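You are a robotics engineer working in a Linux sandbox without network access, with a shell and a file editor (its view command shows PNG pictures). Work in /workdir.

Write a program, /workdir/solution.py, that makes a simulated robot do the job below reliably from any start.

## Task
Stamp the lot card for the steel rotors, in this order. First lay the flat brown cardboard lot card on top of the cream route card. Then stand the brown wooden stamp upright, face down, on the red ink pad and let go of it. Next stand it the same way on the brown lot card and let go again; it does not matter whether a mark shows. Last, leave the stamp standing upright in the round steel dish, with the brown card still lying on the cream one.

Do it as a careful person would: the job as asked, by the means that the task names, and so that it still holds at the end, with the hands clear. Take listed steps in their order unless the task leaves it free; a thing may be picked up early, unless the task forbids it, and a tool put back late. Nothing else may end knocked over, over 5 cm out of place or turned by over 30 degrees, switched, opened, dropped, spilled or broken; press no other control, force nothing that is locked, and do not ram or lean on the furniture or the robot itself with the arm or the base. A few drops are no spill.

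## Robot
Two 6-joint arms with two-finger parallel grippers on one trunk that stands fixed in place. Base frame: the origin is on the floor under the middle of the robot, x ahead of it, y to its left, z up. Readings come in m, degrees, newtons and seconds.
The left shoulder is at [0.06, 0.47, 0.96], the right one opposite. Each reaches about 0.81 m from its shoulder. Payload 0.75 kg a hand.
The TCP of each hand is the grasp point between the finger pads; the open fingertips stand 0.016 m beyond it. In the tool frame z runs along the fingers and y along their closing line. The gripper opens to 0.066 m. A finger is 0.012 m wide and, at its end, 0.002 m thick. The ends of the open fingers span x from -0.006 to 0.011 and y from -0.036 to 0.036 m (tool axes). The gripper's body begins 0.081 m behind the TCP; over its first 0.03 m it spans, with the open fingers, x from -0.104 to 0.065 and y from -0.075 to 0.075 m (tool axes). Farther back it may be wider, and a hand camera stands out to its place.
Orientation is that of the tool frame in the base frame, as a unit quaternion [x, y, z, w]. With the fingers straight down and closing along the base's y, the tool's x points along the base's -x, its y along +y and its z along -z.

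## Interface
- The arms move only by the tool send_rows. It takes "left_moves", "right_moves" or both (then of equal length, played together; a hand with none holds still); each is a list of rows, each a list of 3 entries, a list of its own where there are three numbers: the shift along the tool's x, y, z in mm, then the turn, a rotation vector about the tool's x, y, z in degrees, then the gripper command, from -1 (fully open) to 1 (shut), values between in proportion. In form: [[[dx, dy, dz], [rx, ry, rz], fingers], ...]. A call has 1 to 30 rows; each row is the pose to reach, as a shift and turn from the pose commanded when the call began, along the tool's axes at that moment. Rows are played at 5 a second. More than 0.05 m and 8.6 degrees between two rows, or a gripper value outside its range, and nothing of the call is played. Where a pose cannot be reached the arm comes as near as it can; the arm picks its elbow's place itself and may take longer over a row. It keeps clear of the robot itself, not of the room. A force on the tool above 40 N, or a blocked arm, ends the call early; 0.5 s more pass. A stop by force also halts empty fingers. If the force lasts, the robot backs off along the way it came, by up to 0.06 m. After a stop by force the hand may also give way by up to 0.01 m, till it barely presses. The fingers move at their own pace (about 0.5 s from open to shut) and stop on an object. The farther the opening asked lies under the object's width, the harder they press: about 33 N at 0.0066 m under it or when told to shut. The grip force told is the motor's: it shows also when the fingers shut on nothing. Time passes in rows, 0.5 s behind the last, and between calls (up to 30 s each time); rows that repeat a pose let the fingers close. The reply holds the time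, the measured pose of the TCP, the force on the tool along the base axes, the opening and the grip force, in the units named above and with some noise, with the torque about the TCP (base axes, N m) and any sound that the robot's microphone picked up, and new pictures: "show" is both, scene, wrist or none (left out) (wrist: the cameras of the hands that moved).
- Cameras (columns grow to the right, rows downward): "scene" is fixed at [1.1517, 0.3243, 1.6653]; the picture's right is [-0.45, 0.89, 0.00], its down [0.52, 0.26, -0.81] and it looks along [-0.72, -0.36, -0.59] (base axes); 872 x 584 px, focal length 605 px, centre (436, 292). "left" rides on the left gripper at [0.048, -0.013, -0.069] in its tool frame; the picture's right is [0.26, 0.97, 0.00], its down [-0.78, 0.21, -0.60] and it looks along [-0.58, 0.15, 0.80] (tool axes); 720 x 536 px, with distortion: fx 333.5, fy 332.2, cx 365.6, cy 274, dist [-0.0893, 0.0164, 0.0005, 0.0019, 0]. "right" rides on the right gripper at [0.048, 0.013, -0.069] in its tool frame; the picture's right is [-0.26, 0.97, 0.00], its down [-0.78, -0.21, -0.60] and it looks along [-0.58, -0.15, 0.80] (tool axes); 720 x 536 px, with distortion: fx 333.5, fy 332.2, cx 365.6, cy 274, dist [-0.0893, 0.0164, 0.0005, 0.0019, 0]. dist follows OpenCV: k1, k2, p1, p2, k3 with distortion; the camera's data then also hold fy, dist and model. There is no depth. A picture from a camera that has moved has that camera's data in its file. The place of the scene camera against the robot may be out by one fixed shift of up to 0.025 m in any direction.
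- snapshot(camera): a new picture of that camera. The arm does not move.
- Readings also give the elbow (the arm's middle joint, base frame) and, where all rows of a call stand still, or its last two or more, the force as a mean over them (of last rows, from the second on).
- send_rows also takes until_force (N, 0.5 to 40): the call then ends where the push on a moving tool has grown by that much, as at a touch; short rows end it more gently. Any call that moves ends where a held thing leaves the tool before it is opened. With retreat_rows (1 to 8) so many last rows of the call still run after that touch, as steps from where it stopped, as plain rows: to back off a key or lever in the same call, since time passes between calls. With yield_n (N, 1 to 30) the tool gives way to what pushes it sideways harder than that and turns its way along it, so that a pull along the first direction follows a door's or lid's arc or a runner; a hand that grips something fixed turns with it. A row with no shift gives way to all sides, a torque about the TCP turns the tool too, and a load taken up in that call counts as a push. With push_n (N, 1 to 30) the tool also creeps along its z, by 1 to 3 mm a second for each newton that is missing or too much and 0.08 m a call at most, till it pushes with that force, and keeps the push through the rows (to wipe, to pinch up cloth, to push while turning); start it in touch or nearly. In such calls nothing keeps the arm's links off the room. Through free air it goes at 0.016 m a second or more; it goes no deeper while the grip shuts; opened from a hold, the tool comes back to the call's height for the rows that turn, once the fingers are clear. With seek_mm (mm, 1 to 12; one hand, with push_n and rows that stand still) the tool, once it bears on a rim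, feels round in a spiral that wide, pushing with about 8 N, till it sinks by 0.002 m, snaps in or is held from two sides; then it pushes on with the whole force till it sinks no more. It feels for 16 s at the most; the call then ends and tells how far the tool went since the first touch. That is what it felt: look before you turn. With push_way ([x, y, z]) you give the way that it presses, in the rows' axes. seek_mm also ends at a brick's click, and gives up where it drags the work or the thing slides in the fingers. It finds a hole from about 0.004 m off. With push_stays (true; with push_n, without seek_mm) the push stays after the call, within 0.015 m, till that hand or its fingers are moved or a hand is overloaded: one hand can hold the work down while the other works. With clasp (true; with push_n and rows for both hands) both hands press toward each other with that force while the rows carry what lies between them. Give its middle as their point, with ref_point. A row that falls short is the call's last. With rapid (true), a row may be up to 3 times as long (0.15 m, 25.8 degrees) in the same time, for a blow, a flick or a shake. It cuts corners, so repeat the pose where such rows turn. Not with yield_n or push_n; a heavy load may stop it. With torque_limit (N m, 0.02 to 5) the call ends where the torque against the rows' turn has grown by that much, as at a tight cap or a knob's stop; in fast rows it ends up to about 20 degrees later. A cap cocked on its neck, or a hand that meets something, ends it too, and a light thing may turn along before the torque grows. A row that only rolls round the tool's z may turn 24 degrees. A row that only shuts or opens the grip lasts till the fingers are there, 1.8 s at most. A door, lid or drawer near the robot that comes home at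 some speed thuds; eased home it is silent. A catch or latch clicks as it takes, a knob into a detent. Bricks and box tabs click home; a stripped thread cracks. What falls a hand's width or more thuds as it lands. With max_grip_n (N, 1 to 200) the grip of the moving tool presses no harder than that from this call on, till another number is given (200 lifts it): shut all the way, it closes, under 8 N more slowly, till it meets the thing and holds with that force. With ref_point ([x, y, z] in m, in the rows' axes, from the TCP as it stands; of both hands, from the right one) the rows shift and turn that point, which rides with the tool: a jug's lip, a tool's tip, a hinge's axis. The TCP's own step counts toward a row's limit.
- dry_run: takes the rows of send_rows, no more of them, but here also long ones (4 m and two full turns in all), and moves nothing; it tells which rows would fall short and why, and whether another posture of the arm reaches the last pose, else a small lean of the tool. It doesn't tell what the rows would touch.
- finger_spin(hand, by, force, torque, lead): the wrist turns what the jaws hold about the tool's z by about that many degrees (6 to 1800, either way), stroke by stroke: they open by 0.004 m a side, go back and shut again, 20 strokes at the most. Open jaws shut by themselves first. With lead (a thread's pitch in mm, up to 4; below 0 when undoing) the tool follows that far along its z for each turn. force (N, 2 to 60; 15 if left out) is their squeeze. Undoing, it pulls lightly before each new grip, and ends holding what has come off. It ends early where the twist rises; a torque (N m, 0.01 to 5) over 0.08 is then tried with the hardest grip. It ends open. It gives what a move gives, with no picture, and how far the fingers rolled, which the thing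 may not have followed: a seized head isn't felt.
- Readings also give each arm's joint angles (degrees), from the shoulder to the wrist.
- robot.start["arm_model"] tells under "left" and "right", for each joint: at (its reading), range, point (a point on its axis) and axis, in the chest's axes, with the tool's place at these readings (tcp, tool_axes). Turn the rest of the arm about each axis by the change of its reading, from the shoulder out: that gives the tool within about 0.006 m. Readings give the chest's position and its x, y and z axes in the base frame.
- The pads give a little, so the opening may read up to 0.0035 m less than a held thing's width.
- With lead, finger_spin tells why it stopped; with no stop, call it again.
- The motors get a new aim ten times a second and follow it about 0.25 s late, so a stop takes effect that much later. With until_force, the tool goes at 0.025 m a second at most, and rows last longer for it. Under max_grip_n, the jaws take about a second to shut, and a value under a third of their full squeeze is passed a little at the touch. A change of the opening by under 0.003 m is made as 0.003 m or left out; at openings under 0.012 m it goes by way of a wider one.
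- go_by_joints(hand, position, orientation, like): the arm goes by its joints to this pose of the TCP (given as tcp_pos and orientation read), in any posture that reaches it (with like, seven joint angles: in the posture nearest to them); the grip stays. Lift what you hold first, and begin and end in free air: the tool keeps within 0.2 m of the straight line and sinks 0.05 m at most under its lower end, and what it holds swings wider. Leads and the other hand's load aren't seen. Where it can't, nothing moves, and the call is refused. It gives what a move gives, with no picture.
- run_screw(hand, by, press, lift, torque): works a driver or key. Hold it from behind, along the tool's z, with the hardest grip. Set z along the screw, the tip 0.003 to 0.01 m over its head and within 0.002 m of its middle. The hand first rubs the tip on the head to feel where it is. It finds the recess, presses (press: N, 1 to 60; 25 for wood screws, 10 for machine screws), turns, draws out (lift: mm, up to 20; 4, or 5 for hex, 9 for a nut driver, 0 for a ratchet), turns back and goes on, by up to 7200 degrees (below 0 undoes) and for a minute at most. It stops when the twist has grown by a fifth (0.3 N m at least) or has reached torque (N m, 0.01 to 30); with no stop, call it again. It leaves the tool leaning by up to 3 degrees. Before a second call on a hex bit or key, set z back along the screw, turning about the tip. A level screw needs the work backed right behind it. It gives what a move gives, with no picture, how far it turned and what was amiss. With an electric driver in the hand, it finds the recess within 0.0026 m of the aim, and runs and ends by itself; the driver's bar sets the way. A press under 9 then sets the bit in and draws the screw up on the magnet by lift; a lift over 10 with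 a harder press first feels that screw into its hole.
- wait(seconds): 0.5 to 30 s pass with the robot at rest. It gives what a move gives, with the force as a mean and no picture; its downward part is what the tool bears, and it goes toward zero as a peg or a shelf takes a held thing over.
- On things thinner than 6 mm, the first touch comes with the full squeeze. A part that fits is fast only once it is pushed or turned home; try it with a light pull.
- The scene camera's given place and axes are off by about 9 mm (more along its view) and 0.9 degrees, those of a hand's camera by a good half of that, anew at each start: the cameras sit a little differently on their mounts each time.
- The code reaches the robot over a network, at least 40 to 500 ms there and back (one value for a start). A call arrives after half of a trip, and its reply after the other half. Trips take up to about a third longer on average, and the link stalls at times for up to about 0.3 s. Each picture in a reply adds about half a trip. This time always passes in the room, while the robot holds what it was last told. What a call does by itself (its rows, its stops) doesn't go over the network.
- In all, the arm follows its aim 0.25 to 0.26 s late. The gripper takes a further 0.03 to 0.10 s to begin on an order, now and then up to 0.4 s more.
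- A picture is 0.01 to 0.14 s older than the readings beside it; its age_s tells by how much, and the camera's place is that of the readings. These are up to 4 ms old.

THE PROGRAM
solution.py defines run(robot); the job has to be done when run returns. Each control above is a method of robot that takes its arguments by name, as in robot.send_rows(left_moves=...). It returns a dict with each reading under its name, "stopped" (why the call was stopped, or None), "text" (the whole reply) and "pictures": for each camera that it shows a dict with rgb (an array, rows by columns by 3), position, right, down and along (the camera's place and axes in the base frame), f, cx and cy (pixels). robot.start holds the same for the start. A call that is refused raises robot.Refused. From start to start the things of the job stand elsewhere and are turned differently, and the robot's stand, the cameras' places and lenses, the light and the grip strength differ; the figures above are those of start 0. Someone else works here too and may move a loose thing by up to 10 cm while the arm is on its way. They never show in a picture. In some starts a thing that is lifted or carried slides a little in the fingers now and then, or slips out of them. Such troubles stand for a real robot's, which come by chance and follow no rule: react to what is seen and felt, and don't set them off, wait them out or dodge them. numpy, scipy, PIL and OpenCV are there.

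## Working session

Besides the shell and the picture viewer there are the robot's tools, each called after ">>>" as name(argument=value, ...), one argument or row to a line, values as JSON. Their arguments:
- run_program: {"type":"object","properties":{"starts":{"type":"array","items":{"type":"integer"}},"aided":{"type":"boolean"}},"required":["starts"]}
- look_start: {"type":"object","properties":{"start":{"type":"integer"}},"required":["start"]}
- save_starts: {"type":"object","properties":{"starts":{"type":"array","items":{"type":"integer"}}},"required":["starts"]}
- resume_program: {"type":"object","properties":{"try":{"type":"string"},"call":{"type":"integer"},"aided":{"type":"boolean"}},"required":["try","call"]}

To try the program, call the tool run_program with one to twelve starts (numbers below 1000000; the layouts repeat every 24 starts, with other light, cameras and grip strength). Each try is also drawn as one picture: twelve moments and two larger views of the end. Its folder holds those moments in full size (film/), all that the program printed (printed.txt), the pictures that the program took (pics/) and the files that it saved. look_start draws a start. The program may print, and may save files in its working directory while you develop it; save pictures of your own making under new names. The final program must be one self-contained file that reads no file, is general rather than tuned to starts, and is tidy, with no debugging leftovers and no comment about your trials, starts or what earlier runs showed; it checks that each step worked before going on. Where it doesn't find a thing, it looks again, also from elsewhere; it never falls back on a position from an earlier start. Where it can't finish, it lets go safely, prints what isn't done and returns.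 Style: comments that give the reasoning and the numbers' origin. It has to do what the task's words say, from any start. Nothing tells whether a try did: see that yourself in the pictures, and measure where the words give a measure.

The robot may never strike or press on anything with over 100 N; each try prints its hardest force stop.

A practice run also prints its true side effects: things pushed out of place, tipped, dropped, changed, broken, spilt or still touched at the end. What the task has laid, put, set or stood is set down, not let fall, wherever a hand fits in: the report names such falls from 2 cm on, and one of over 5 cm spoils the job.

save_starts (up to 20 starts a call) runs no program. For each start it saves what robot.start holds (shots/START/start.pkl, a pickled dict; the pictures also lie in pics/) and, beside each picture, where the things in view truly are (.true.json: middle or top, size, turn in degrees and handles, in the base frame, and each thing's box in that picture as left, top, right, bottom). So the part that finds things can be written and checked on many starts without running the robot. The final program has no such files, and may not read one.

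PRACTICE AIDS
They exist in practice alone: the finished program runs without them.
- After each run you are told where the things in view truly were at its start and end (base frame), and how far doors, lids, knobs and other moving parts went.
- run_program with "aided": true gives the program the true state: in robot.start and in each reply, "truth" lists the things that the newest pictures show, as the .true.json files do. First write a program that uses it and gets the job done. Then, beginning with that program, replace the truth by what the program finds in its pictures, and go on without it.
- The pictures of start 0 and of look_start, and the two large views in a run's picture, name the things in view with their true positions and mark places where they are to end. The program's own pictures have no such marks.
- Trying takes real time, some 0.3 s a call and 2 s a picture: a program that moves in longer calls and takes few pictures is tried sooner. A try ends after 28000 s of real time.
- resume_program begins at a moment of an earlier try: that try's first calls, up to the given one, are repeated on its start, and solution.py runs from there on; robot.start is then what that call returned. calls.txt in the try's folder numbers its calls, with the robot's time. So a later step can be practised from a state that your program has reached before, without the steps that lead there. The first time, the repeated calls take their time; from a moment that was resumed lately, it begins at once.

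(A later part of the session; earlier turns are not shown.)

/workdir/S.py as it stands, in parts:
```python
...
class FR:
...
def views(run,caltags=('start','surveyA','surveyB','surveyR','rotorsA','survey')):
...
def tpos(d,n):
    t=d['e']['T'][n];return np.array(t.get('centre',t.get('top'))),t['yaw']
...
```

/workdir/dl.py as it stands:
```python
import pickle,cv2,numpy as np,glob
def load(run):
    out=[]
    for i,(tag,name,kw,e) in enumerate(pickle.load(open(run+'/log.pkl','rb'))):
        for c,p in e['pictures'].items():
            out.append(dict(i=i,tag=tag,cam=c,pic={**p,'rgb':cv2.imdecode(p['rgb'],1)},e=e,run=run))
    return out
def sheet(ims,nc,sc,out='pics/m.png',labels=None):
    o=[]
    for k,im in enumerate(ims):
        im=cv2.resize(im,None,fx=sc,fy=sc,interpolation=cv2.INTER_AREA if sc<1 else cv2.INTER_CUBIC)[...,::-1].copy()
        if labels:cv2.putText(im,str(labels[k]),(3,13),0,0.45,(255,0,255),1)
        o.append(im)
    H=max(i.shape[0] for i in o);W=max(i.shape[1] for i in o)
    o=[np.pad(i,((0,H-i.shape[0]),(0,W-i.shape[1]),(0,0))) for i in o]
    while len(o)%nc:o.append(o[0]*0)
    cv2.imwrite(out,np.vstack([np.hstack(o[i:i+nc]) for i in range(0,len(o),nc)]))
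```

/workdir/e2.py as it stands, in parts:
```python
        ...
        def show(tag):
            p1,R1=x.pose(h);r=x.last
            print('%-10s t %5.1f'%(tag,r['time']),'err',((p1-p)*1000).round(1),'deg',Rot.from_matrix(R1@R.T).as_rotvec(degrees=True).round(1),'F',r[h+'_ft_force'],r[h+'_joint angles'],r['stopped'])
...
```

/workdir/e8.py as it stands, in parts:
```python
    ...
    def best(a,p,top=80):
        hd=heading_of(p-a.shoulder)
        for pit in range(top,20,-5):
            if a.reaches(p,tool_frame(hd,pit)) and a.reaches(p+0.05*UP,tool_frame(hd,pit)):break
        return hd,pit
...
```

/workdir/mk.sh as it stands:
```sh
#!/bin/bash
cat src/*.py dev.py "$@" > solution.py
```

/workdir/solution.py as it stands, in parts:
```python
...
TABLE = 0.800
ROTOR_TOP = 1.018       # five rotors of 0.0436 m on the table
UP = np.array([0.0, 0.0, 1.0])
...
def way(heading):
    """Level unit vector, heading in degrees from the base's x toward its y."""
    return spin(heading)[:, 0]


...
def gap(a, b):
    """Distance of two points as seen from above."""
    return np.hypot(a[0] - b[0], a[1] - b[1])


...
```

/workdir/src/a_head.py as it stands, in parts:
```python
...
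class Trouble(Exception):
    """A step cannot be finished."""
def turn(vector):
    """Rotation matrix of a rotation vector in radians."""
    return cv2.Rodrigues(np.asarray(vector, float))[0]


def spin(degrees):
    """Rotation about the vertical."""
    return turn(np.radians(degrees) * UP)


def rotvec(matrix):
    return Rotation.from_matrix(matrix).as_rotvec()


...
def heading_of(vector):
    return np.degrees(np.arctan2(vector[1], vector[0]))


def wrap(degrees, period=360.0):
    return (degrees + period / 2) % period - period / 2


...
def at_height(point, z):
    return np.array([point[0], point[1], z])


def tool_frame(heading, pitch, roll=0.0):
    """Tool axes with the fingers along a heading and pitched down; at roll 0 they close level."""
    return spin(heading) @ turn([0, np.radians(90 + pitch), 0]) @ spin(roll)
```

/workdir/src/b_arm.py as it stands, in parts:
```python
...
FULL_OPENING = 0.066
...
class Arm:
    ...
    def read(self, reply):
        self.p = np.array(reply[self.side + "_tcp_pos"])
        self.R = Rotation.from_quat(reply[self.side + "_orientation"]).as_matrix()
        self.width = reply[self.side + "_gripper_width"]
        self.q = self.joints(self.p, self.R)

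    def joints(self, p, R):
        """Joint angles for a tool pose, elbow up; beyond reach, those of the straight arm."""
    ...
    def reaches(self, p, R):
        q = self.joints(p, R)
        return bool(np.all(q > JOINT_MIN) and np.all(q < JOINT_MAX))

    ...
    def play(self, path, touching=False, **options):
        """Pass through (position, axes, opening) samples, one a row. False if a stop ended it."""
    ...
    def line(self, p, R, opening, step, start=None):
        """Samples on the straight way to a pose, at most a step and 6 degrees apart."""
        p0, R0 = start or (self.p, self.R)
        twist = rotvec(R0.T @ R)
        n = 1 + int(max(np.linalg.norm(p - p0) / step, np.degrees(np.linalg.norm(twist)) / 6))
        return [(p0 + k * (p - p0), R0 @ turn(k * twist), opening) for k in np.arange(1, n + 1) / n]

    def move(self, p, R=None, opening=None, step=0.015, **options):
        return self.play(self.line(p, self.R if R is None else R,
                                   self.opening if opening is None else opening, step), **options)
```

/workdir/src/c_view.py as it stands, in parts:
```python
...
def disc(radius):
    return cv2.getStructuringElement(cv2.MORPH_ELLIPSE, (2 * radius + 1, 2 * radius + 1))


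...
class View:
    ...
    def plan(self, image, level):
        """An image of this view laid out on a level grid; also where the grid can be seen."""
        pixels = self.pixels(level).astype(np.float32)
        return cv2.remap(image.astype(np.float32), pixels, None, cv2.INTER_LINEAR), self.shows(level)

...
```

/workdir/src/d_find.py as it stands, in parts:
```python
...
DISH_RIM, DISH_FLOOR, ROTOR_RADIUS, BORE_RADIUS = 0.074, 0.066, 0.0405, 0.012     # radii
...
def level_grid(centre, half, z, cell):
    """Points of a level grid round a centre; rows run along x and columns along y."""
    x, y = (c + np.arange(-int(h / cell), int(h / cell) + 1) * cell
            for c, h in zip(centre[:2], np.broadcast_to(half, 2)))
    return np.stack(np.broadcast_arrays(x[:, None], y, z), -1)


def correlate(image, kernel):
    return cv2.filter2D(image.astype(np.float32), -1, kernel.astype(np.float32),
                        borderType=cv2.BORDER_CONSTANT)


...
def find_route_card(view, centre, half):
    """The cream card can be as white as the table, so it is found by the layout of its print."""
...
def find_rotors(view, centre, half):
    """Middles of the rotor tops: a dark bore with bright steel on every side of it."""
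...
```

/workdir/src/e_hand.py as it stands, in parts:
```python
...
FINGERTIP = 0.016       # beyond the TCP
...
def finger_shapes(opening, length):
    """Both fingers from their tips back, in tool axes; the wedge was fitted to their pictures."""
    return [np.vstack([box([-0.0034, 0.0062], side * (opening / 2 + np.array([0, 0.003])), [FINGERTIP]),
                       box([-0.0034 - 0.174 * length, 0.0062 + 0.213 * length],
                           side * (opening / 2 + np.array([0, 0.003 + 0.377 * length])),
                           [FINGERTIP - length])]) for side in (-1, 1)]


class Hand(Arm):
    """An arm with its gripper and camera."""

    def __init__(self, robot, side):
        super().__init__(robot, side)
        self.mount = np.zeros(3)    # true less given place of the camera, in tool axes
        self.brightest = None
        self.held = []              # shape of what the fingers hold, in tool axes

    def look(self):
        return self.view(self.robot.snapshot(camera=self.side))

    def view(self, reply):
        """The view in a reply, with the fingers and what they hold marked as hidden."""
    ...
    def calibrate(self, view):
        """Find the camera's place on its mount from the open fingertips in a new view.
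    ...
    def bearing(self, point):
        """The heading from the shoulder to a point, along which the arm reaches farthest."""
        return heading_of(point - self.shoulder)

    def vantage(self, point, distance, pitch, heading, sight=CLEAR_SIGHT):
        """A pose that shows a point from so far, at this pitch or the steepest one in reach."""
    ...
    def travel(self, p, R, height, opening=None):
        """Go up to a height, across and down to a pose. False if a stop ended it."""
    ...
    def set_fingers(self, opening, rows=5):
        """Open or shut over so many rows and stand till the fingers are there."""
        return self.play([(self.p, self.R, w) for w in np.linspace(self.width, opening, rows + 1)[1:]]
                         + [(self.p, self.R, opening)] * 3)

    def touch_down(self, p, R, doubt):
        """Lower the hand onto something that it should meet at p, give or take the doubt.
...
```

```bash
cd /workdir && python - <<'E'
s=open('src/e_hand.py').read()
s=s.replace('''class Hand(Arm):''','''# Points of the open gripper in tool axes, as the other hand's camera measured it: fingers, rail,
# motor housing, camera stalk and wrist, each by its corners and the points midway between them.
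GRIPPER = np.vstack([(part[:, None] + part).reshape(-1, 3) / 2 for part in (
    finger_shapes(FULL_OPENING, 0.097) + [box([-0.035, 0.035], [-0.075, 0.075], [-0.11, -0.081]),
                                          box([-0.115, -0.035], [-0.025, 0.025], [-0.14, -0.09]),
                                          box([0.03, 0.065], [-0.035, 0.035], [-0.11, -0.06]),
                                          box([-0.035, 0.035], [-0.035, 0.035], [-0.23, -0.11])])])


class Hand(Arm):''')
open('src/e_hand.py','w').write(s)
E
cat > src/f_card.py <<'E'
# ---------------------------------------------------------------------------------- the lot card

CARD_HALF_WIDTH = 0.045
PINCH_DEPTH = 0.012     # of the TCP inside the card's edge
OVER_ROTORS = ROTOR_TOP + 0.09
LAY_PITCH = 70.0        # any flatter, and the open gripper's rail would come near the table


class CardWork:
    """The lot card cannot be pinched off the rotors where it lies. It is dragged until it juts
    out over their front row, taken by its faces, and lowered onto the route card."""

    def __init__(self, hand):
        self.hand = hand
        self.rotors = np.empty((0, 3))

    def study(self, guess):
        """Look at the card on the rotors and at the rotors in front of it."""
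        hand, heading = self.hand, self.hand.bearing(guess)
        hand.travel(*hand.vantage(guess - 0.06 * way(heading), 0.28, 65, heading), OVER_ROTORS,
                    FULL_OPENING)
        card = find_card(hand.look(), guess, 0.16, ROTOR_TOP)
        if card:
            # Rotors that the card now covers are kept, shifted as those are that both views show.
            seen = find_rotors(card.view, card.p, (0.2, 0.25))
            shifts = seen[:, None] - self.rotors
            same = np.linalg.norm(shifts, axis=2) < 0.03
            shift = np.median(shifts[same], 0) if same.any() else 0
            self.rotors = np.vstack([seen, self.rotors[~same.any(0)] + shift])
        return card

    def notches(self):
        """Between neighbours of the front row: the middle of their common tangent, over which
        the card would tip, and the level direction from there into the stack."""
        front = sorted((r for r in self.rotors if not any(
            other[0] < r[0] - 0.03 and abs(other[1] - r[1]) < 0.07 for other in self.rotors)),
            key=lambda r: r[1])
        for a, b in zip(front, front[1:]):
            inward = way(heading_of(b - a) - 90)
            if gap(a, b) < 2.5 * ROTOR_RADIUS and inward[0] > 0.8:
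                yield (a + b) / 2 - ROTOR_RADIUS * inward, inward

    def facing(self, card):
        """The heading square to the card's long sides that lies nearest to the one the wrist
        likes: level fingers have to point well to the right of the arm's own direction."""
        liked = self.hand.bearing(card.p) - 40
        return liked + wrap(card.yaw + 90 - liked, 180)

    def pinch_pose(self, centre, heading, room):
        """Where level fingers can take a card by its near side and keep so much room from the
        rotors: (position, axes, offset along the side), or None."""
        R = tool_frame(heading, 2, -90)
        for offset in (0.0, -0.01, 0.01, -0.02, 0.02):
            p = centre - (CARD_HALF_WIDTH - PINCH_DEPTH) * way(heading) + offset * way(heading + 90)
            low = GRIPPER[GRIPPER[:, 1] > -0.01] @ R.T + p
            if (np.linalg.norm((low[:, None] - self.rotors)[..., :2], axis=2).min() > ROTOR_RADIUS + room
                    and all(self.hand.reaches(p - back * way(heading) + up * UP, R)
                            for back, up in ((0, 0), (0.06, 0), (0.08, 0.09)))):
                return p, R, offset
        return None

    def plan_drag(self, card):
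        """The least shift and twist after which the card can be pinched. Its middle stays
        14 mm behind the tipping line, which is three times the error of finding either."""
        plans = [(tangent + 0.014 * inward - card.p, twist)
                 for tangent, inward in self.notches() for twist in range(-90, 91, 10)]
        plans.sort(key=lambda plan: np.linalg.norm(plan[0]) + 0.004 * abs(plan[1]))
        for shift, twist in plans:
            if self.pinch_pose(card.p + shift, self.facing(card) + twist, 0.014):
                return shift, twist
        raise Trouble("no place at the rotors' front where the lot card could be taken")

    def drag(self, card, shift, twist):
        """Set both fingertips on the card, which follows their rubber, and move them."""
        hand, heading = self.hand, self.hand.bearing(card.p)
        tip = np.array([0.006, 0, FINGERTIP])
        # Behind the middle the fingers cannot tip the card; nearer points serve to reach it.
        # Under 45 degrees the camera's stalk would touch.
        for ahead, pitch in ((0.010, 55), (0.010, 50), (-0.005, 50), (-0.02, 50), (-0.03, 45)):
            R = tool_frame(heading, pitch)
            offset = ahead * way(heading) + CARD_THICKNESS * UP - R @ tip
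            if hand.reaches(card.p + offset + 0.01 * way(heading) + 0.02 * UP, R):
                break
        else:
            raise Trouble("the lot card is out of reach")
        hand.travel(card.p + offset - 0.10 * way(heading) + 0.08 * UP, R, card.p[2] + 0.09, 0.04)
        near = find_card(hand.look(), card.p, 0.06, card.p[2])
        if near is None or gap(near.p, card.p) > 0.035:
            return
        p = near.p + offset - near.view.rise * UP
        hand.move(p + 0.03 * UP, R)
        if hand.touch_down(p, R, 0.012):
            # In short strokes, since the height that the arm reads changes with its posture.
            strokes = 1 + int(max(np.linalg.norm(shift) / 0.03, abs(twist) / 10))
            for k in np.arange(1, strokes + 1) / strokes:
                depth = hand.p[2] - 0.007
                if not hand.play(hand.line(at_height(p + k * shift, depth), spin(k * twist) @ R, 0.04,
                                           0.004, (at_height(hand.p, depth), hand.R)), touching=True):
                    break
        hand.move(hand.p + 0.04 * UP, step=0.008)

    def pinch(self, card, p, R, offset):
        """Take the jutting card by its faces. Gives its middle in tool axes and its turn about
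        the tool's y, or None."""
        hand, heading = self.hand, heading_of(R[:, 2])
        # Heading first and pitch second keeps the wrist away from its straight posture.
        hand.travel(p - 0.08 * way(heading) + 0.12 * UP, tool_frame(heading, 55, -90), OVER_ROTORS, 0.02)
        # The hand's true pose is off in another way in this posture, so it is aimed anew.
        for back, up in ((0.08, 0.09), (0.04, 0.07)):
            hand.move(p - back * way(heading) + up * UP, R)
            card = find_card(hand.look(), card.p, 0.04, ROTOR_TOP, tilt_error=5)
            if card is None:
                return None
            facing = self.facing(card)
            centre = card.p + (CARD_THICKNESS / 2 - card.view.rise) * UP
            p = centre - (CARD_HALF_WIDTH - PINCH_DEPTH) * way(facing) + offset * way(facing + 90)
            for heading in np.linspace(facing, heading, 5):
                R = card.view.lean.T @ tool_frame(heading, 0, -90)
                if hand.reaches(p, R) and hand.reaches(p - 0.06 * way(heading), R):
                    break
        # A little high, the lower finger lifts the card; low, the upper one would tip it.
        p = p + 0.003 * UP
        hand.move(p - 0.06 * way(heading) + 0.06 * UP, R, FULL_OPENING)
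        if hand.move(p - 0.06 * way(heading), R) and hand.move(p, R, step=0.006):
            hand.set_fingers(0.0, rows=8)
            if self.holding():
                middle = (centre - hand.p) @ (card.view.lean @ hand.R) * [1, 0, 1]
                return middle, np.radians(heading - facing)
            hand.set_fingers(FULL_OPENING)
        hand.move(p - 0.07 * way(heading), R, step=0.008)
        hand.move(p - 0.08 * way(heading) + 0.12 * UP, R)
        return None

    def holding(self):
        return self.hand.width > 0.0007     # the 3 mm card reads about 2 mm, empty fingers 0

    def lay_pose(self, route, middle, skew):
        """The pose in which the held card's far edge stands on that of the route card."""
        heading = float(np.clip(wrap(route.yaw + 90 - 10, 180) + 10, -15, 45))
        R = tool_frame(heading, LAY_PITCH, -90)
        edge = route.p + (CARD_HALF_WIDTH - 0.005) * way(heading)   # it slides on as it is laid
        turned = R @ turn([0, -skew, 0])
        return edge - CARD_HALF_WIDTH * R[:, 2] - turned @ middle, turned, heading

    def lay(self, route, middle, skew):
        """Carry the card to the route card and lay it down. Gives the route card as last seen."""
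        hand = self.hand
        hand.held = [box([-0.08, 0.08], [-0.004, 0.004], [-0.05, 0.05]) + middle]
        p, R, heading = self.lay_pose(route, middle, skew)
        # Level and low over the rotors until past their end; only there is it swung down.
        over = hand.p + 0.02 * UP + [0.03, 0, 0]
        past = np.array([over[0], max(over[1], p[1] - 0.08), over[2]])
        if not (hand.move(hand.p + 0.02 * UP, step=0.006) and hand.move(over) and hand.move(past)
                and hand.move(at_height(p, over[2]), R) and hand.move(p + 0.10 * UP, R)):
            return route
        for _ in range(2):
            seen = find_route_card(hand.look(), route.p, 0.14)
            if seen is None:
                raise Trouble("the route card is not to be seen")
            route = seen
            p, R, heading = self.lay_pose(route, middle, skew)
            if gap(p, hand.p) < 0.02 or not hand.move(p + 0.10 * UP, R):
                break
        if not (self.holding() and hand.move(p + 0.04 * UP, R) and hand.touch_down(p, R, 0.015)):
            return route
        # The card leans back onto the lower finger as that opens, to asin(33 / 90) = 21 degrees
        # under its pitch. Its near edge is then lowered on the circle about the far one till the
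        # fingertip is 8 mm over the table, and slides down the finger as that is drawn back.
        p, ahead = hand.p, way(heading)
        hand.set_fingers(FULL_OPENING, rows=12)
        hand.held = []
        hand.play(hand.line(p - 0.022 * ahead - 0.038 * UP, R, FULL_OPENING, 0.004))
        hand.move(p - 0.047 * ahead - 0.036 * UP, R, step=0.002)
        hand.move(p - 0.050 * ahead + 0.08 * UP, R, step=0.01)
        return route


E
cat > dev.py <<'E'
import pickle
np.set_printoptions(precision=4,suppress=True,linewidth=160)
HANDS={}
class Rec:
    """development wrapper: logs replies"""
    def __init__(s,r):
        s.r=r;s.start=r.start;s.Refused=r.Refused;s.log=[];s.last=dict(r.start);s.T={};s.tag='start';s.n=0;s.note(r.start,'start',{})
    def note(s,r,name,kw):
        import sys
        s.last={**s.last,**r}
        if 'pictures' not in r:s.last['pictures']={}
        for t in r.get('truth',[]) or []:s.T[t['name']+(str(np.round(t['centre'],2)) if 'rotor' in t['name'] else '')]=t
        e=dict(s.last);e['pictures']={c:{**p,'rgb':cv2.imencode('.png',p['rgb'])[1]} for c,p in (r.get('pictures') or {}).items()}
        f=sys._getframe();st=[]
        while f:
            if f.f_code.co_filename==Rec.note.__code__.co_filename and f.f_code.co_name not in('note','<lambda>','run','play','look','w','<genexpr>'):st.append(f.f_code.co_name)
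            f=f.f_back
        s.tag='/'.join(st[::-1][-3:]) if name!='start' else 'start'
        if name=='snapshot' and kw['camera'] in HANDS:e['mount']=HANDS[kw['camera']].mount;e['held']=HANDS[kw['camera']].held
        if r.get('stopped'):print('  STOP',s.n,s.tag,r['stopped'])
        e['T']=dict(s.T);s.log.append((s.tag,name,kw,e));s.n+=1;return r
    def __getattr__(s,name):
        return lambda **kw:s.note(getattr(s.r,name)(**kw),name,kw)
    def save(s):pickle.dump(s.log,open('log.pkl','wb'))
REC=[None]
_hi=Hand.__init__
def _init(s,robot,side):_hi(s,robot,side);HANDS[side]=s
Hand.__init__=_init
def tru(n):
    t=REC[0].T.get(n)
    return (np.array(t.get('centre',t.get('top'))),t['yaw'],t.get('tilt')) if t else (np.zeros(3),0,0)
def spy(fn,n):
    def w(view,*a,**k):
        f=fn(view,*a,**k);P,yaw,tilt=tru(n);r=REC[0]
        print(' #%d %s %s'%(r.n-1,r.tag,n[:5]),'none' if f is None else '%.2f err(%.0f %.0f) dyaw %.0f lean(%.1f %.1f) rise %.0f'%(f.score,*(1000*(f.p-P)[:2]),wrap(f.yaw-yaw,180),*np.degrees(rotvec(f.view.lean)[:2]),1000*f.view.rise),'true',P,yaw,tilt)
        return f
    return w
find_card=spy(find_card,'lot card');find_pad=spy(find_pad,'ink pad');find_stamp=spy(find_stamp,'inspection stamp');find_dish=spy(find_dish,'dish');find_route_card=spy(find_route_card,'route card')
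def spym(cls,name):
    fn=getattr(cls,name)
    def w(s,*a,**k):
        o=fn(s,*a,**k);h=s if isinstance(s,Hand) else s.hand
        if name=='touch_down':print(' #%d touch'%(REC[0].n-1),o,'off',((h.p-a[0])*1000).round(),'z %.4f'%h.p[2])
        elif name=='set_fingers':print(' #%d fingers'%(REC[0].n-1),a[0],h.width)
        else:print(' #%d %s'%(REC[0].n-1,name),o)
        return o
    setattr(cls,name,w)
spym(Hand,'touch_down');spym(Hand,'set_fingers');spym(CardWork,'plan_drag');spym(CardWork,'pinch')
E
cat > e9.py <<'E'
def run(robot):
    robot=REC[0]=Rec(robot);hand=Hand(robot,'right');W=CardWork(hand)
    try:
        hand.calibrate(hand.view(robot.start))
        hand.move(np.array([0.32,-0.42,1.18]),tool_frame(0,90),step=0.03)
        hand.move(np.array([0.33,-0.14,1.10]),tool_frame(0,90),step=0.03)
        hand.calibrate(hand.look())
        route=find_route_card(hand.look(),np.array([0.42,-0.05]),(0.2,0.25))
        hand.travel(np.array([0.48,-0.37,1.20]),tool_frame(0,55),1.15)
        v=hand.look();hand.calibrate(v)
        card=find_card(v,np.array([0.7,-0.37]),(0.2,0.3),ROTOR_TOP,tilt_error=1)
        for k in range(6):
            card=W.study(card.p)
            g=W.pinch_pose(card.p,W.facing(card),0.010)
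            if g:
                held=W.pinch(card,*g)
                if held:break
            else:
                shift,twist=W.plan_drag(card);n=np.linalg.norm(shift)
                W.drag(card,shift*(1-0.025/n if n>0.05 else 1),np.clip(1.5*twist,-30,30))
                card=card._replace(p=card.p+shift)
        route=W.lay(route,*held)
        hand.travel(*hand.vantage(route.p,0.25,85,30),1.0)
        find_card(hand.look(),route.p,0.15,TABLE)
        print(tru('lot card'),tru('route card'))
    finally:robot.save()
E
./mk.sh e9.py
```

```text
(no output)
```

>>> run_program(
  starts=[0],
  aided=true,
)

```text
start 0: the program crashed; ended at 72 s after 40 calls; force stops 0; side effects: none; picture: runs/014_start0/film.png
truly, at the start (base frame, m): lot card middle [0.709, -0.404, 1.02], turned -90.0 degrees; route card middle [0.4, -0.135, 0.8], turned -84.0 degrees; inspection stamp middle [0.324, 0.05, 0.835], turned -155.0 degrees; ink pad middle [0.489, 0.005, 0.807], turned -115.0 degrees; dish top [0.42, 0.2, 0.814], turned -1.0 degrees; shipping box middle [0.4, 0.38, 0.855], turned -90.0 degrees; scored bush middle [0.325, -0.532, 0.814], turned -90.0 degrees; bronze bush middle [0.353, -0.552, 0.814], turned -90.0 degrees; large rotor middle [0.582, -0.672, 0.997], turned -85.0 degrees; bronze bush middle [0.42, -0.602, 0.814], turned -90.0 degrees; right parts cupboard door middle [0.329, 0.818, 0.92], turned to 0.0 degrees (shut 0.0, open 105.0); large rotor middle [0.586, -0.589, 0.997], turned -72.0 degrees; large rotor middle [0.582, -0.672, 0.953], turned -81.0 degrees; open carton middle [0.41, -0.472, 0.861], turned -90.0 degrees
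truly, at the end (base frame, m): lot card middle [0.558, -0.517, 1.02], turned -75.0 degrees; route card middle [0.4, -0.135, 0.8], turned -84.0 degrees; inspection stamp middle [0.324, 0.05, 0.835], turned -155.0 degrees; ink pad middle [0.489, 0.005, 0.807], turned -115.0 degrees; dish top [0.42, 0.2, 0.814], turned -1.0 degrees; large rotor middle [0.579, -0.506, 0.997], turned -82.0 degrees; large rotor middle [0.586, -0.589, 0.997], turned -72.0 degrees; large rotor middle [0.587, -0.424, 0.997], turned -60.0 degrees; large rotor middle [0.58, -0.506, 0.953], turned -72.0 degrees; large rotor middle [0.582, -0.672, 0.997], turned -85.0 degrees; large rotor middle [0.587, -0.589, 0.953], turned -56.0 degrees; large rotor middle [0.572, -0.342, 0.997], turned -57.0 degrees; large rotor middle [0.587, -0.423, 0.953], turned -88.0 degrees; large rotor middle [0.58, -0.506, 0.909], turned -69.0 degrees; large rotor middle [0.667, -0.511, 0.997], turned -60.0 degrees; large rotor middle [0.582, -0.672, 0.953], turned -81.0 degrees
truly, parts that move: right parts cupboard door turns from 0 (shut) to 105 (open) degrees: 0 at the start, 0 to 0 on the way, 0 at the end
 #4  route 0.79 err(-31 3) dyaw -2 lean(0.0 0.0) rise 0 true [ 0.4   -0.135  0.8  ] -84.0 0
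 #6  lot c 0.95 err(-10 1) dyaw -35 lean(-2.6 -1.5) rise 10 true [ 0.709 -0.404  1.02 ] -90.0 0
 #8 study lot c 0.97 err(-6 4) dyaw -34 lean(-3.3 -0.9) rise 5 true [ 0.709 -0.404  1.02 ] -90.0 0
 #8 plan_drag (array([-0.1531,  0.0165,  0.    ]), 0)
 #10 drag lot c 0.98 err(-1 -7) dyaw -36 lean(-4.3 -1.0) rise 6 true [ 0.709 -0.404  1.02 ] -90.0 0
 #16 touch True off [ 0. -1.  5.] z 1.0369
 #24 study lot c 0.94 err(-8 6) dyaw -34 lean(-3.5 -1.6) rise 3 true [ 0.586 -0.391  1.02 ] -85.0 0
 #24 plan_drag (array([-0.0314, -0.156 ,  0.    ]), 10)
 #26 drag lot c 0.94 err(-1 -4) dyaw -36 lean(-4.3 -1.5) rise 4 true [ 0.586 -0.391  1.02 ] -85.0 0
 #32 touch True off [2. 0. 5.] z 1.0381
 #40 study lot c 0.95 err(-3 9) dyaw -35 lean(-3.6 0.5) rise 7 true [ 0.558 -0.517  1.02 ] -75.0 0
Traceback (most recent call last):
  File "solution.py", line 872, in run
    shift,twist=W.plan_drag(card);n=np.linalg.norm(shift)
                ~~~~~~~~~~~^^^^^^
  File "solution.py", line 847, in w
    o=fn(s,*a,**k);h=s if isinstance(s,Hand) else s.hand
  File "solution.py", line 699, in plan_drag
    raise Trouble("no place at the rotors' front where the lot card could be taken")
<run_path>.Trouble: no place at the rotors' front where the lot card could be taken
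```

```bash
cd /workdir && cat > v3.py <<'E'
from S import *
h=Hand(FR,'right')
rel=np.array([(-0.137,0.062),(-0.122,-0.020),(-0.130,-0.102),(-0.123,-0.185),(-0.127,-0.268)])
for c in [(0.709,-0.254),(0.659,-0.254),(0.659,-0.454),(0.709,-0.454)]:
    W=CardWork(h);W.rotors=np.c_[rel+c,np.full(5,ROTOR_TOP)]
    print(c)
    for t,inw in list(W.notches())[::-1][:3]:
        cen=t+0.014*inw;out=[]
        for hd in range(-60,21,10):
            R=tool_frame(hd,2,-90);best=None
            for off in(-0.02,-0.01,0,0.01,0.02):
                p=cen-0.033*way(hd)+off*way(hd+90)
                low=GRIPPER[GRIPPER[:,1]>-0.01]@R.T+p
                cl=np.linalg.norm((low[:,None]-W.rotors)[...,:2],axis=2).min()-ROTOR_RADIUS
                if best is None or cl>best[0]:best=(cl,off,p)
            p=best[2]
            out.append('%d:%2.0f/%3.0f %s q4=%4.0f'%(hd,1000*best[0],1000*best[1],''.join('01'[h.reaches(p-b*way(hd)+u*UP,R)] for b,u in((0,0),(0.06,0),(0.08,0.09))),h.joints(p,R)[3]))
        print('  ',' | '.join(out))
    print([h.joints(p-b*way(-30)+u*UP,tool_frame(-30,2,-90)).round() for b,u in((0,0),(0.06,0),(0.08,0.09))])
E
python v3.py
```

```text
(0.709, -0.254)
   -60:16/-20 110 q4= -82 | -50:20/-20 111 q4= -84 | -40:23/-20 111 q4= -88 | -30:25/-20 111 q4= -94 | -20:22/-20 111 q4=-103 | -10:19/-10 111 q4=-114 | 0:16/  0 111 q4=-127 | 10:17/  0 111 q4=-145 | 20:16/ 10 111 q4=-165
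   -60:-8/-20 111 q4= -82 | -50: 3/-10 111 q4= -86 | -40:17/-20 111 q4= -92 | -30:20/-10 111 q4=-100 | -20:16/-10 111 q4=-111 | -10:17/  0 111 q4=-123 | 0:15/  0 111 q4=-140 | 10:18/ 10 111 q4=-159 | 20:19/ 20 000 q4= 180
   -60:-18/-20 111 q4= -85 | -50: 7/-20 111 q4= -91 | -40:25/-20 111 q4=-100 | -30:23/-20 111 q4=-110 | -20:20/-10 111 q4=-123 | -10:17/-10 111 q4=-141 | 0:17/  0 111 q4=-160 | 10:15/  0 000 q4= 175 | 20:18/ 10 111 q4= 154
[array([  30.,   24.,  112., -111.,   68.,   49.]), array([  40.,   20.,  117., -104.,   75.,   49.]), array([ 44.,   8., 112., -97.,  75.,  30.])]
(0.659, -0.254)
   -60:16/-20 111 q4= -78 | -50:20/-20 111 q4= -81 | -40:23/-20 111 q4= -85 | -30:25/-20 111 q4= -92 | -20:22/-20 111 q4=-100 | -10:19/-10 111 q4=-110 | 0:16/  0 111 q4=-122 | 10:17/  0 111 q4=-140 | 20:16/ 10 111 q4=-159
   -60:-8/-20 111 q4= -79 | -50: 3/-10 111 q4= -83 | -40:17/-20 111 q4= -89 | -30:20/-10 111 q4= -97 | -20:16/-10 111 q4=-107 | -10:17/  0 111 q4=-119 | 0:15/  0 111 q4=-135 | 10:18/ 10 111 q4=-154 | 20:19/ 20 000 q4=-175
   -60:-18/-20 111 q4= -82 | -50: 7/-20 111 q4= -89 | -40:25/-20 111 q4= -97 | -30:23/-20 111 q4=-107 | -20:20/-10 111 q4=-120 | -10:17/-10 111 q4=-137 | 0:17/  0 111 q4=-157 | 10:15/  0 000 q4= 177 | 20:18/ 10 111 q4= 155
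[array([  35.,   18.,  121., -108.,   72.,   51.]), array([ 47.,  15., 125., -99.,  80.,  51.]), array([ 51.,   2., 118., -93.,  81.,  30.])]
(0.659, -0.454)
   -60:16/-20 111 q4= -85 | -50:20/-20 111 q4= -92 | -40:23/-20 111 q4=-101 | -30:25/-20 111 q4=-113 | -20:22/-20 111 q4=-129 | -10:19/-10 111 q4=-147 | 0:16/  0 011 q4=-169 | 10:17/  0 111 q4= 164 | 20:16/ 10 111 q4= 143
   -60:-8/-20 111 q4= -92 | -50: 3/-10 111 q4=-100 | -40:17/-20 111 q4=-113 | -30:20/-10 111 q4=-127 | -20:16/-10 111 q4=-146 | -10:17/  0 011 q4=-168 | 0:15/  0 011 q4= 166 | 10:18/ 10 111 q4= 144 | 20:19/ 20 111 q4= 127
   -60:-18/-20 111 q4=-103 | -50: 7/-20 111 q4=-115 | -40:25/-20 111 q4=-131 | -30:23/-20 111 q4=-151 | -20:20/-10 001 q4=-173 | -10:17/-10 111 q4= 161 | 0:17/  0 111 q4= 141 | 10:15/  0 111 q4= 123 | 20:18/ 10 111 q4= 111
[array([  -8.,   10.,  131., -152.,   53.,   73.]), array([  -1.,    1.,  142., -144.,   57.,   69.]), array([   3.,  -19.,  135., -123.,   40.,   41.])]
(0.709, -0.454)
   -60:16/-20 111 q4= -87 | -50:20/-20 111 q4= -94 | -40:23/-20 111 q4=-104 | -30:25/-20 111 q4=-116 | -20:22/-20 111 q4=-132 | -10:19/-10 111 q4=-150 | 0:16/  0 001 q4=-171 | 10:17/  0 111 q4= 164 | 20:16/ 10 111 q4= 144
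   -60:-8/-20 111 q4= -93 | -50: 3/-10 111 q4=-102 | -40:17/-20 111 q4=-114 | -30:20/-10 111 q4=-128 | -20:16/-10 111 q4=-147 | -10:17/  0 011 q4=-167 | 0:15/  0 001 q4= 168 | 10:18/ 10 111 q4= 147 | 20:19/ 20 111 q4= 130
   -60:-18/-20 111 q4=-103 | -50: 7/-20 111 q4=-114 | -40:25/-20 111 q4=-129 | -30:23/-20 111 q4=-149 | -20:20/-10 001 q4=-170 | -10:17/-10 011 q4= 166 | 0:17/  0 111 q4= 146 | 10:15/  0 111 q4= 127 | 20:18/ 10 111 q4= 114
[array([  -6.,   18.,  121., -149.,   51.,   70.]), array([  -0.,   10.,  132., -143.,   56.,   68.]), array([   2.,   -8.,  127., -126.,   41.,   45.])]
```

```bash
cd /workdir && cat > v2.py <<'E'
from S import *
import sys
ims=[];lab=[]
for r in sorted(glob.glob(sys.argv[1])):
    for d in views(r):
        if d['tag'].endswith('study'):
            P=tpos(d,'lot card')[0]
            f=find_card(d['v'],P,0.15,ROTOR_TOP)
            if not f:continue
            v=f.view
            B=find_rotors(v,f.p,(0.2,0.25))
            g=level_grid(f.p,(0.2,0.25),ROTOR_TOP,0.002)
            im=np.stack([v.plan(v.rgb[...,c],g)[0] for c in range(3)],-1).astype(np.uint8)
            for b in B:cv2.circle(im,tuple(((b-g[0,0])[[1,0]]/0.002).round().astype(int)),20,(0,255,0),1)
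            ims.append(im[::-1,::-1]);lab.append(r[5:]+' %d'%d['i'])
sheet(ims,4,1.5,labels=lab)
E
python v2.py runs/014_start0
```

```text
(no output)
```

View /workdir/pics/m.png

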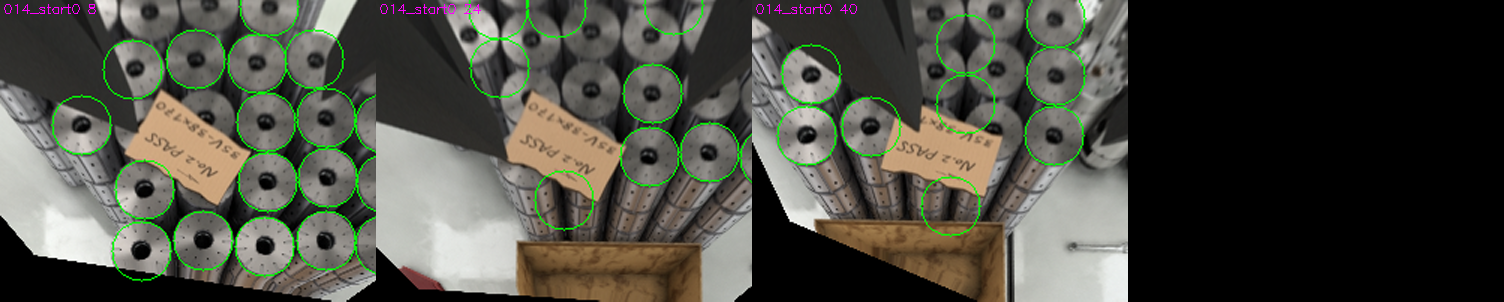

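```bash
cd /workdir && cat > v4.py <<'E'
from S import *
import sys
def contrast(view,centre,half,ns,r0,r1):
    cell, n = 0.002, 18
    x, y = np.mgrid[-n:n + 1, -n:n + 1] * cell
    grid = level_grid(centre, np.add(half, n * cell), ROTOR_TOP, cell)
    plan, seen = view.plan(np.log(view.bright + 10), grid)
    def mean(patch):
        count = correlate(seen, patch)
        return np.where(count > 0.5 * patch.sum(), correlate(plan * seen, patch) / (count + 1e-6), np.nan)
    radius, sector = np.hypot(x, y), np.floor(np.arctan2(y, x) * ns/2 / np.pi) % ns
    face = (radius > r0) & (radius < r1)
    sides = np.array([mean(face & (sector == k)) for k in range(ns)])
    bore = mean(radius < BORE_RADIUS - 0.001)
    c = np.where(np.isnan(sides).sum(0) < ns*0.3, np.fmin.reduce(sides) - bore, 0)
    c = cv2.GaussianBlur(np.nan_to_num(c), (0, 0), 1)
    peaks = (c > 0.1) & (c >= cv2.dilate(c, disc(int(0.02 / cell))))
    return grid[peaks],c[peaks]
V=[]
for r in sorted(glob.glob('runs/01[34]*')):
    for d in views(r):
        if d['tag'].endswith('study') or d['tag'] in('card1','rotorsA'):
            P=tpos(d,'lot card')[0];f=find_card(d['v'],P,0.15,ROTOR_TOP)
            if f and f.score>0.85:V.append(f)
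for ns,r0,r1 in[(8,0.017,0.030),(16,0.017,0.030),(24,0.017,0.032),(16,0.016,0.024)]:
    ims=[]
    T=[];F=[]
    for f in V:
        B,c=contrast(f.view,f.p,(0.17,0.2),ns,r0,r1)
        good=c>0.45
        # lattice test: true ones have a strong neighbour at 0.083
        D=np.linalg.norm(B[:,None]-B[c>np.percentile(c,60)],axis=2)
        t=((np.abs(D-0.083)<0.007).any(1))&~((D>0.01)&(D<0.07)).any(1)
        T+=list(c[t]);F+=list(c[~t])
    print(ns,r0,r1,len(T),np.percentile(T,[5,10,25,50]).round(2),np.sort(F)[::-1][:14].round(2))
E
python v4.py
```

```text
8 0.017 0.03 118 [0.3  0.36 0.51 0.69] [2.03 1.89 1.87 1.86 1.84 1.8  1.79 1.78 1.78 1.78 1.77 1.75 1.72 1.68]
16 0.017 0.03 170 [0.32 0.41 0.51 0.68] [1.86 1.82 1.79 1.77 1.73 1.72 1.7  1.66 1.61 1.51 1.47 1.46 1.4  1.08]
24 0.017 0.032 177 [0.3  0.39 0.51 0.68] [1.84 1.75 1.71 1.71 1.68 1.5  1.44 1.08 1.01 1.01 0.85 0.75 0.73 0.72]
16 0.016 0.024 188 [0.33 0.41 0.54 0.72] [0.83 0.77 0.74 0.71 0.66 0.64 0.62 0.62 0.62 0.58 0.56 0.56 0.56 0.56]
```

```bash
cd /workdir && python - <<'E'
s=open('v4.py').read()
s=s[:s.index('for ns,r0,r1 in')]+'''
ims=[]
for f in V[-12:]:
    v=f.view;B,c=contrast(v,f.p,(0.17,0.2),16,0.016,0.024)
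    g=level_grid(f.p,(0.17,0.2),ROTOR_TOP,0.001)
    im=np.stack([v.plan(v.rgb[...,k],g)[0] for k in range(3)],-1).astype(np.uint8)[::-1,::-1].copy()
    for b,k in zip(B,c):
        if k>0.25:
            u=((g[-1,-1]-b)[[1,0]]/0.001).round().astype(int);cv2.putText(im,'%.1f'%k,tuple(u+[-12,5]),0,0.5,(0,255,0) if k>0.55 else(255,0,0),2)
    ims.append(im)
sheet(ims,4,0.95)
'''
open('v4.py','w').write(s)
E
python v4.py
```

```text
(no output)
```

View /workdir/pics/m.png

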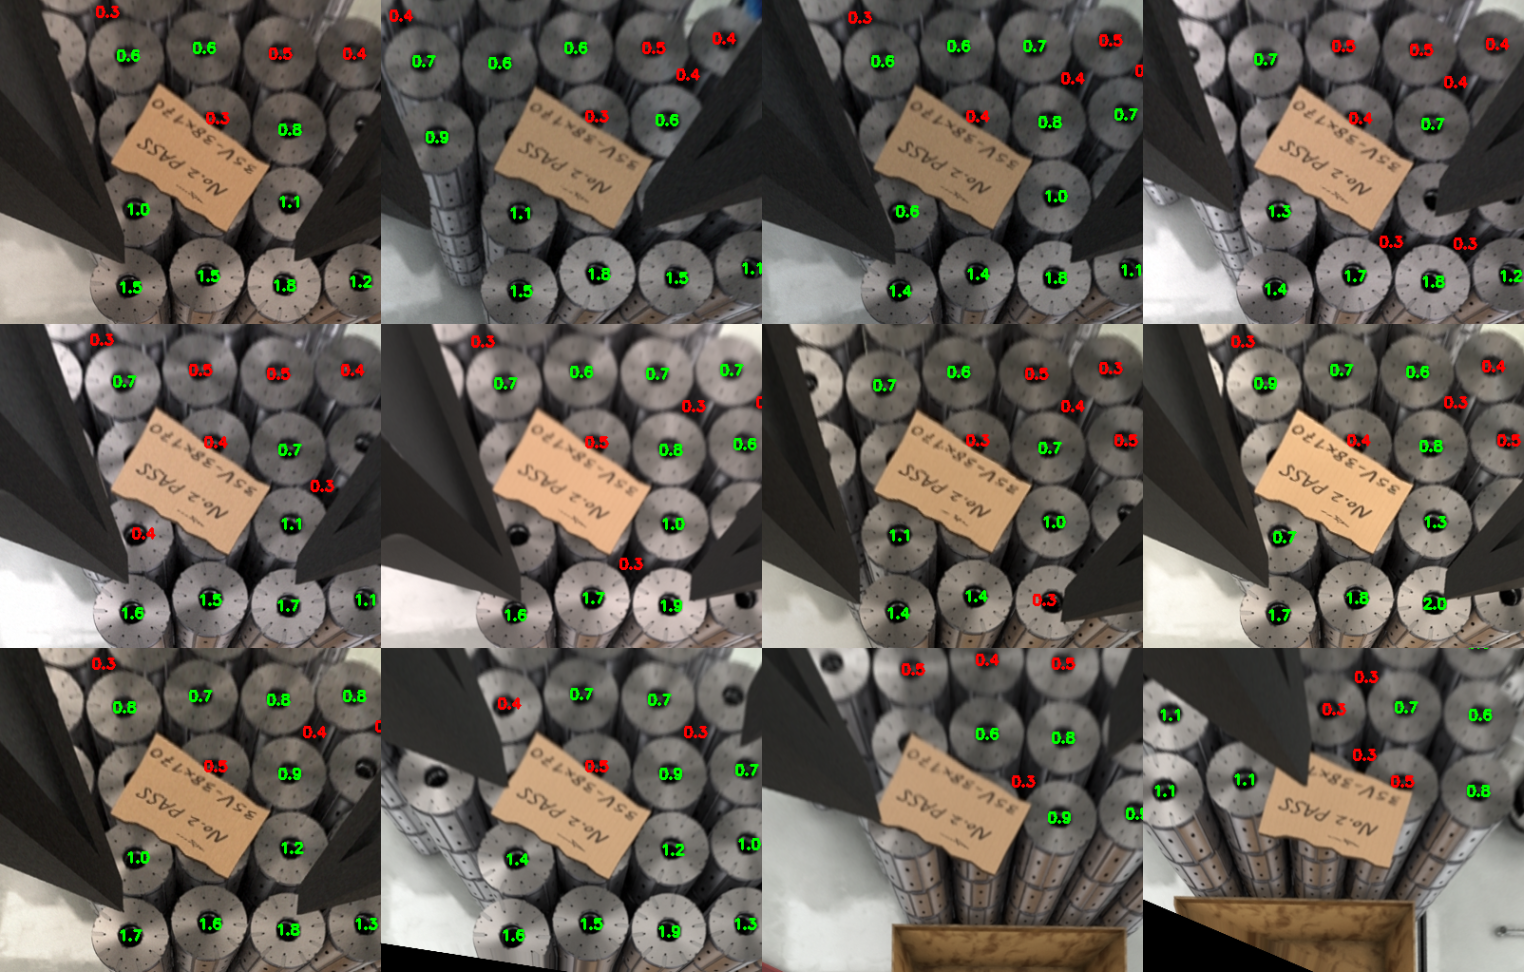

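```bash
cd /workdir && python - <<'E'
s=open('src/d_find.py').read()
i=s.index("    radius, sector = np.hypot(x, y)")
s=s[:i]+'''    # The gaps between the stacks are dark too, but they run out in dark lines, so the darkest of
    # 16 sectors is compared. Gaps then reach a contrast of 0.4, near bores 0.6 to 2.
    radius, sector = np.hypot(x, y), np.floor(np.arctan2(y, x) * 8 / np.pi) % 16
    face = (radius > BORE_RADIUS + 0.004) & (radius < BORE_RADIUS + 0.012)
    sides = np.array([mean(face & (sector == k)) for k in range(16)])
    bore = mean(radius < BORE_RADIUS - 0.001)
    contrast = np.where(np.isnan(sides).sum(0) < 5, np.fmin.reduce(sides) - bore, 0)
    contrast = cv2.GaussianBlur(np.nan_to_num(contrast), (0, 0), 1)
    return grid[(contrast > 0.55) & (contrast >= cv2.dilate(contrast, disc(int(0.06 / cell))))]


'''
open('src/d_find.py','w').write(s)
s=open('e9.py').read()
s=s.replace('''                W.drag(card,shift*(1-0.025/n if n>0.05 else 1),np.clip(1.5*twist,-30,30))''','''                shift=shift*(1-0.025/n if n>0.05 else 1);W.drag(card,shift,np.clip(1.5*twist,-30,30))''')
open('e9.py','w').write(s)
E
./mk.sh e9.py
```

```text
(no output)
```

>>> run_program(
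  starts=[0],
  aided=true,
)

```text
start 0: the program ran to its end; ended at 119 s after 63 calls; force stops 0; side effects: none; picture: runs/015_start0/film.png
truly, at the start (base frame, m): lot card middle [0.709, -0.404, 1.02], turned -90.0 degrees; route card middle [0.4, -0.135, 0.8], turned -84.0 degrees; inspection stamp middle [0.324, 0.05, 0.835], turned -155.0 degrees; ink pad middle [0.489, 0.005, 0.807], turned -115.0 degrees; dish top [0.42, 0.2, 0.814], turned -1.0 degrees; shipping box middle [0.4, 0.38, 0.855], turned -90.0 degrees; scored bush middle [0.325, -0.532, 0.814], turned -90.0 degrees; bronze bush middle [0.353, -0.552, 0.814], turned -90.0 degrees; large rotor middle [0.582, -0.672, 0.997], turned -85.0 degrees; bronze bush middle [0.42, -0.602, 0.814], turned -90.0 degrees; right parts cupboard door middle [0.329, 0.818, 0.92], turned to 0.0 degrees (shut 0.0, open 105.0); large rotor middle [0.586, -0.589, 0.997], turned -72.0 degrees; large rotor middle [0.582, -0.672, 0.953], turned -81.0 degrees; open carton middle [0.41, -0.472, 0.861], turned -90.0 degrees
truly, at the end (base frame, m): lot card middle [0.391, -0.106, 0.802], turned -45.0 degrees; route card middle [0.402, -0.134, 0.8], turned -84.0 degrees; inspection stamp middle [0.324, 0.05, 0.835], turned -155.0 degrees; ink pad middle [0.489, 0.005, 0.807], turned -115.0 degrees; dish top [0.42, 0.2, 0.814], turned -1.0 degrees; large rotor middle [0.572, -0.341, 0.953], turned -86.0 degrees; large rotor middle [0.572, -0.342, 0.997], turned -57.0 degrees; large rotor middle [0.572, -0.342, 0.909], turned -76.0 degrees; bronze bush middle [0.418, -0.402, 0.814], turned -90.0 degrees; large rotor middle [0.572, -0.342, 0.866], turned -72.0 degrees; large rotor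 middle [0.572, -0.341, 0.822], turned -77.0 degrees; bronze bush middle [0.359, -0.452, 0.814], turned -90.0 degrees; open carton middle [0.41, -0.472, 0.861], turned -90.0 degrees; shipping box middle [0.4, 0.38, 0.855], turned -90.0 degrees; large rotor middle [0.654, -0.346, 0.953], turned -55.0 degrees; large rotor middle [0.655, -0.346, 0.997], turned -60.0 degrees
truly, parts that move: right parts cupboard door turns from 0 (shut) to 105 (open) degrees: 0 at the start, 0 to 0 on the way, 0 at the end
 #4  route 0.78 err(-31 4) dyaw -2 lean(0.0 0.0) rise 0 true [ 0.4   -0.135  0.8  ] -84.0 0
 #6  lot c 0.95 err(-10 1) dyaw -35 lean(-2.6 -1.6) rise 10 true [ 0.709 -0.404  1.02 ] -90.0 0
 #8 study lot c 0.97 err(-6 4) dyaw -34 lean(-3.4 -0.7) rise 6 true [ 0.709 -0.404  1.02 ] -90.0 0
 #8 plan_drag (array([-0.1531,  0.0165,  0.    ]), 0)
 #10 drag lot c 0.98 err(-1 -7) dyaw -36 lean(-4.3 -1.0) rise 6 true [ 0.709 -0.404  1.02 ] -90.0 0
 #16 touch True off [-1.  1.  5.] z 1.0369
 #24 study lot c 0.94 err(-7 5) dyaw -35 lean(-3.6 -1.3) rise 4 true [ 0.588 -0.39   1.02 ] -80.0 0
 #24 plan_drag (array([-0.0371,  0.0045,  0.    ]), 0)
 #26 drag lot c 0.93 err(-2 -4) dyaw -36 lean(-4.4 -1.1) rise 5 true [ 0.588 -0.39   1.02 ] -80.0 0
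 #31 touch True off [1. 1. 5.] z 1.0381
 #36 study lot c 0.95 err(-6 6) dyaw -34 lean(-3.6 -1.7) rise 3 true [ 0.552 -0.385  1.02 ] -76.0 0
 #39 pinch lot c 0.94 err(-9 -43) dyaw -39 lean(-3.7 -1.1) rise 11 true [ 0.552 -0.385  1.02 ] -76.0 0
 #41 pinch lot c 0.78 err(-21 -48) dyaw -45 lean(-2.8 -2.5) rise 2 true [ 0.552 -0.385  1.02 ] -76.0 0
 #45 fingers 0.0 0.0016
 #45 pinch (array([-0.0069,  0.    ,  0.0298]), np.float64(0.0))
 #51 lay route 0.82 err(-19 -5) dyaw -4 lean(0.0 0.0) rise 0 true [ 0.4   -0.135  0.8  ] -84.0 0
 #57 touch True off [1. 2. 8.] z 0.8785
 #58 fingers 0.066 0.0656
 #63  lot c 0.98 err(-1 -6) dyaw -37 lean(-2.7 -4.1) rise 5 true [ 0.391 -0.106  0.802] -45.0 0
(array([ 0.391, -0.106,  0.802]), -45.0, 0) (array([ 0.402, -0.134,  0.8  ]), -84.0, 0)
```

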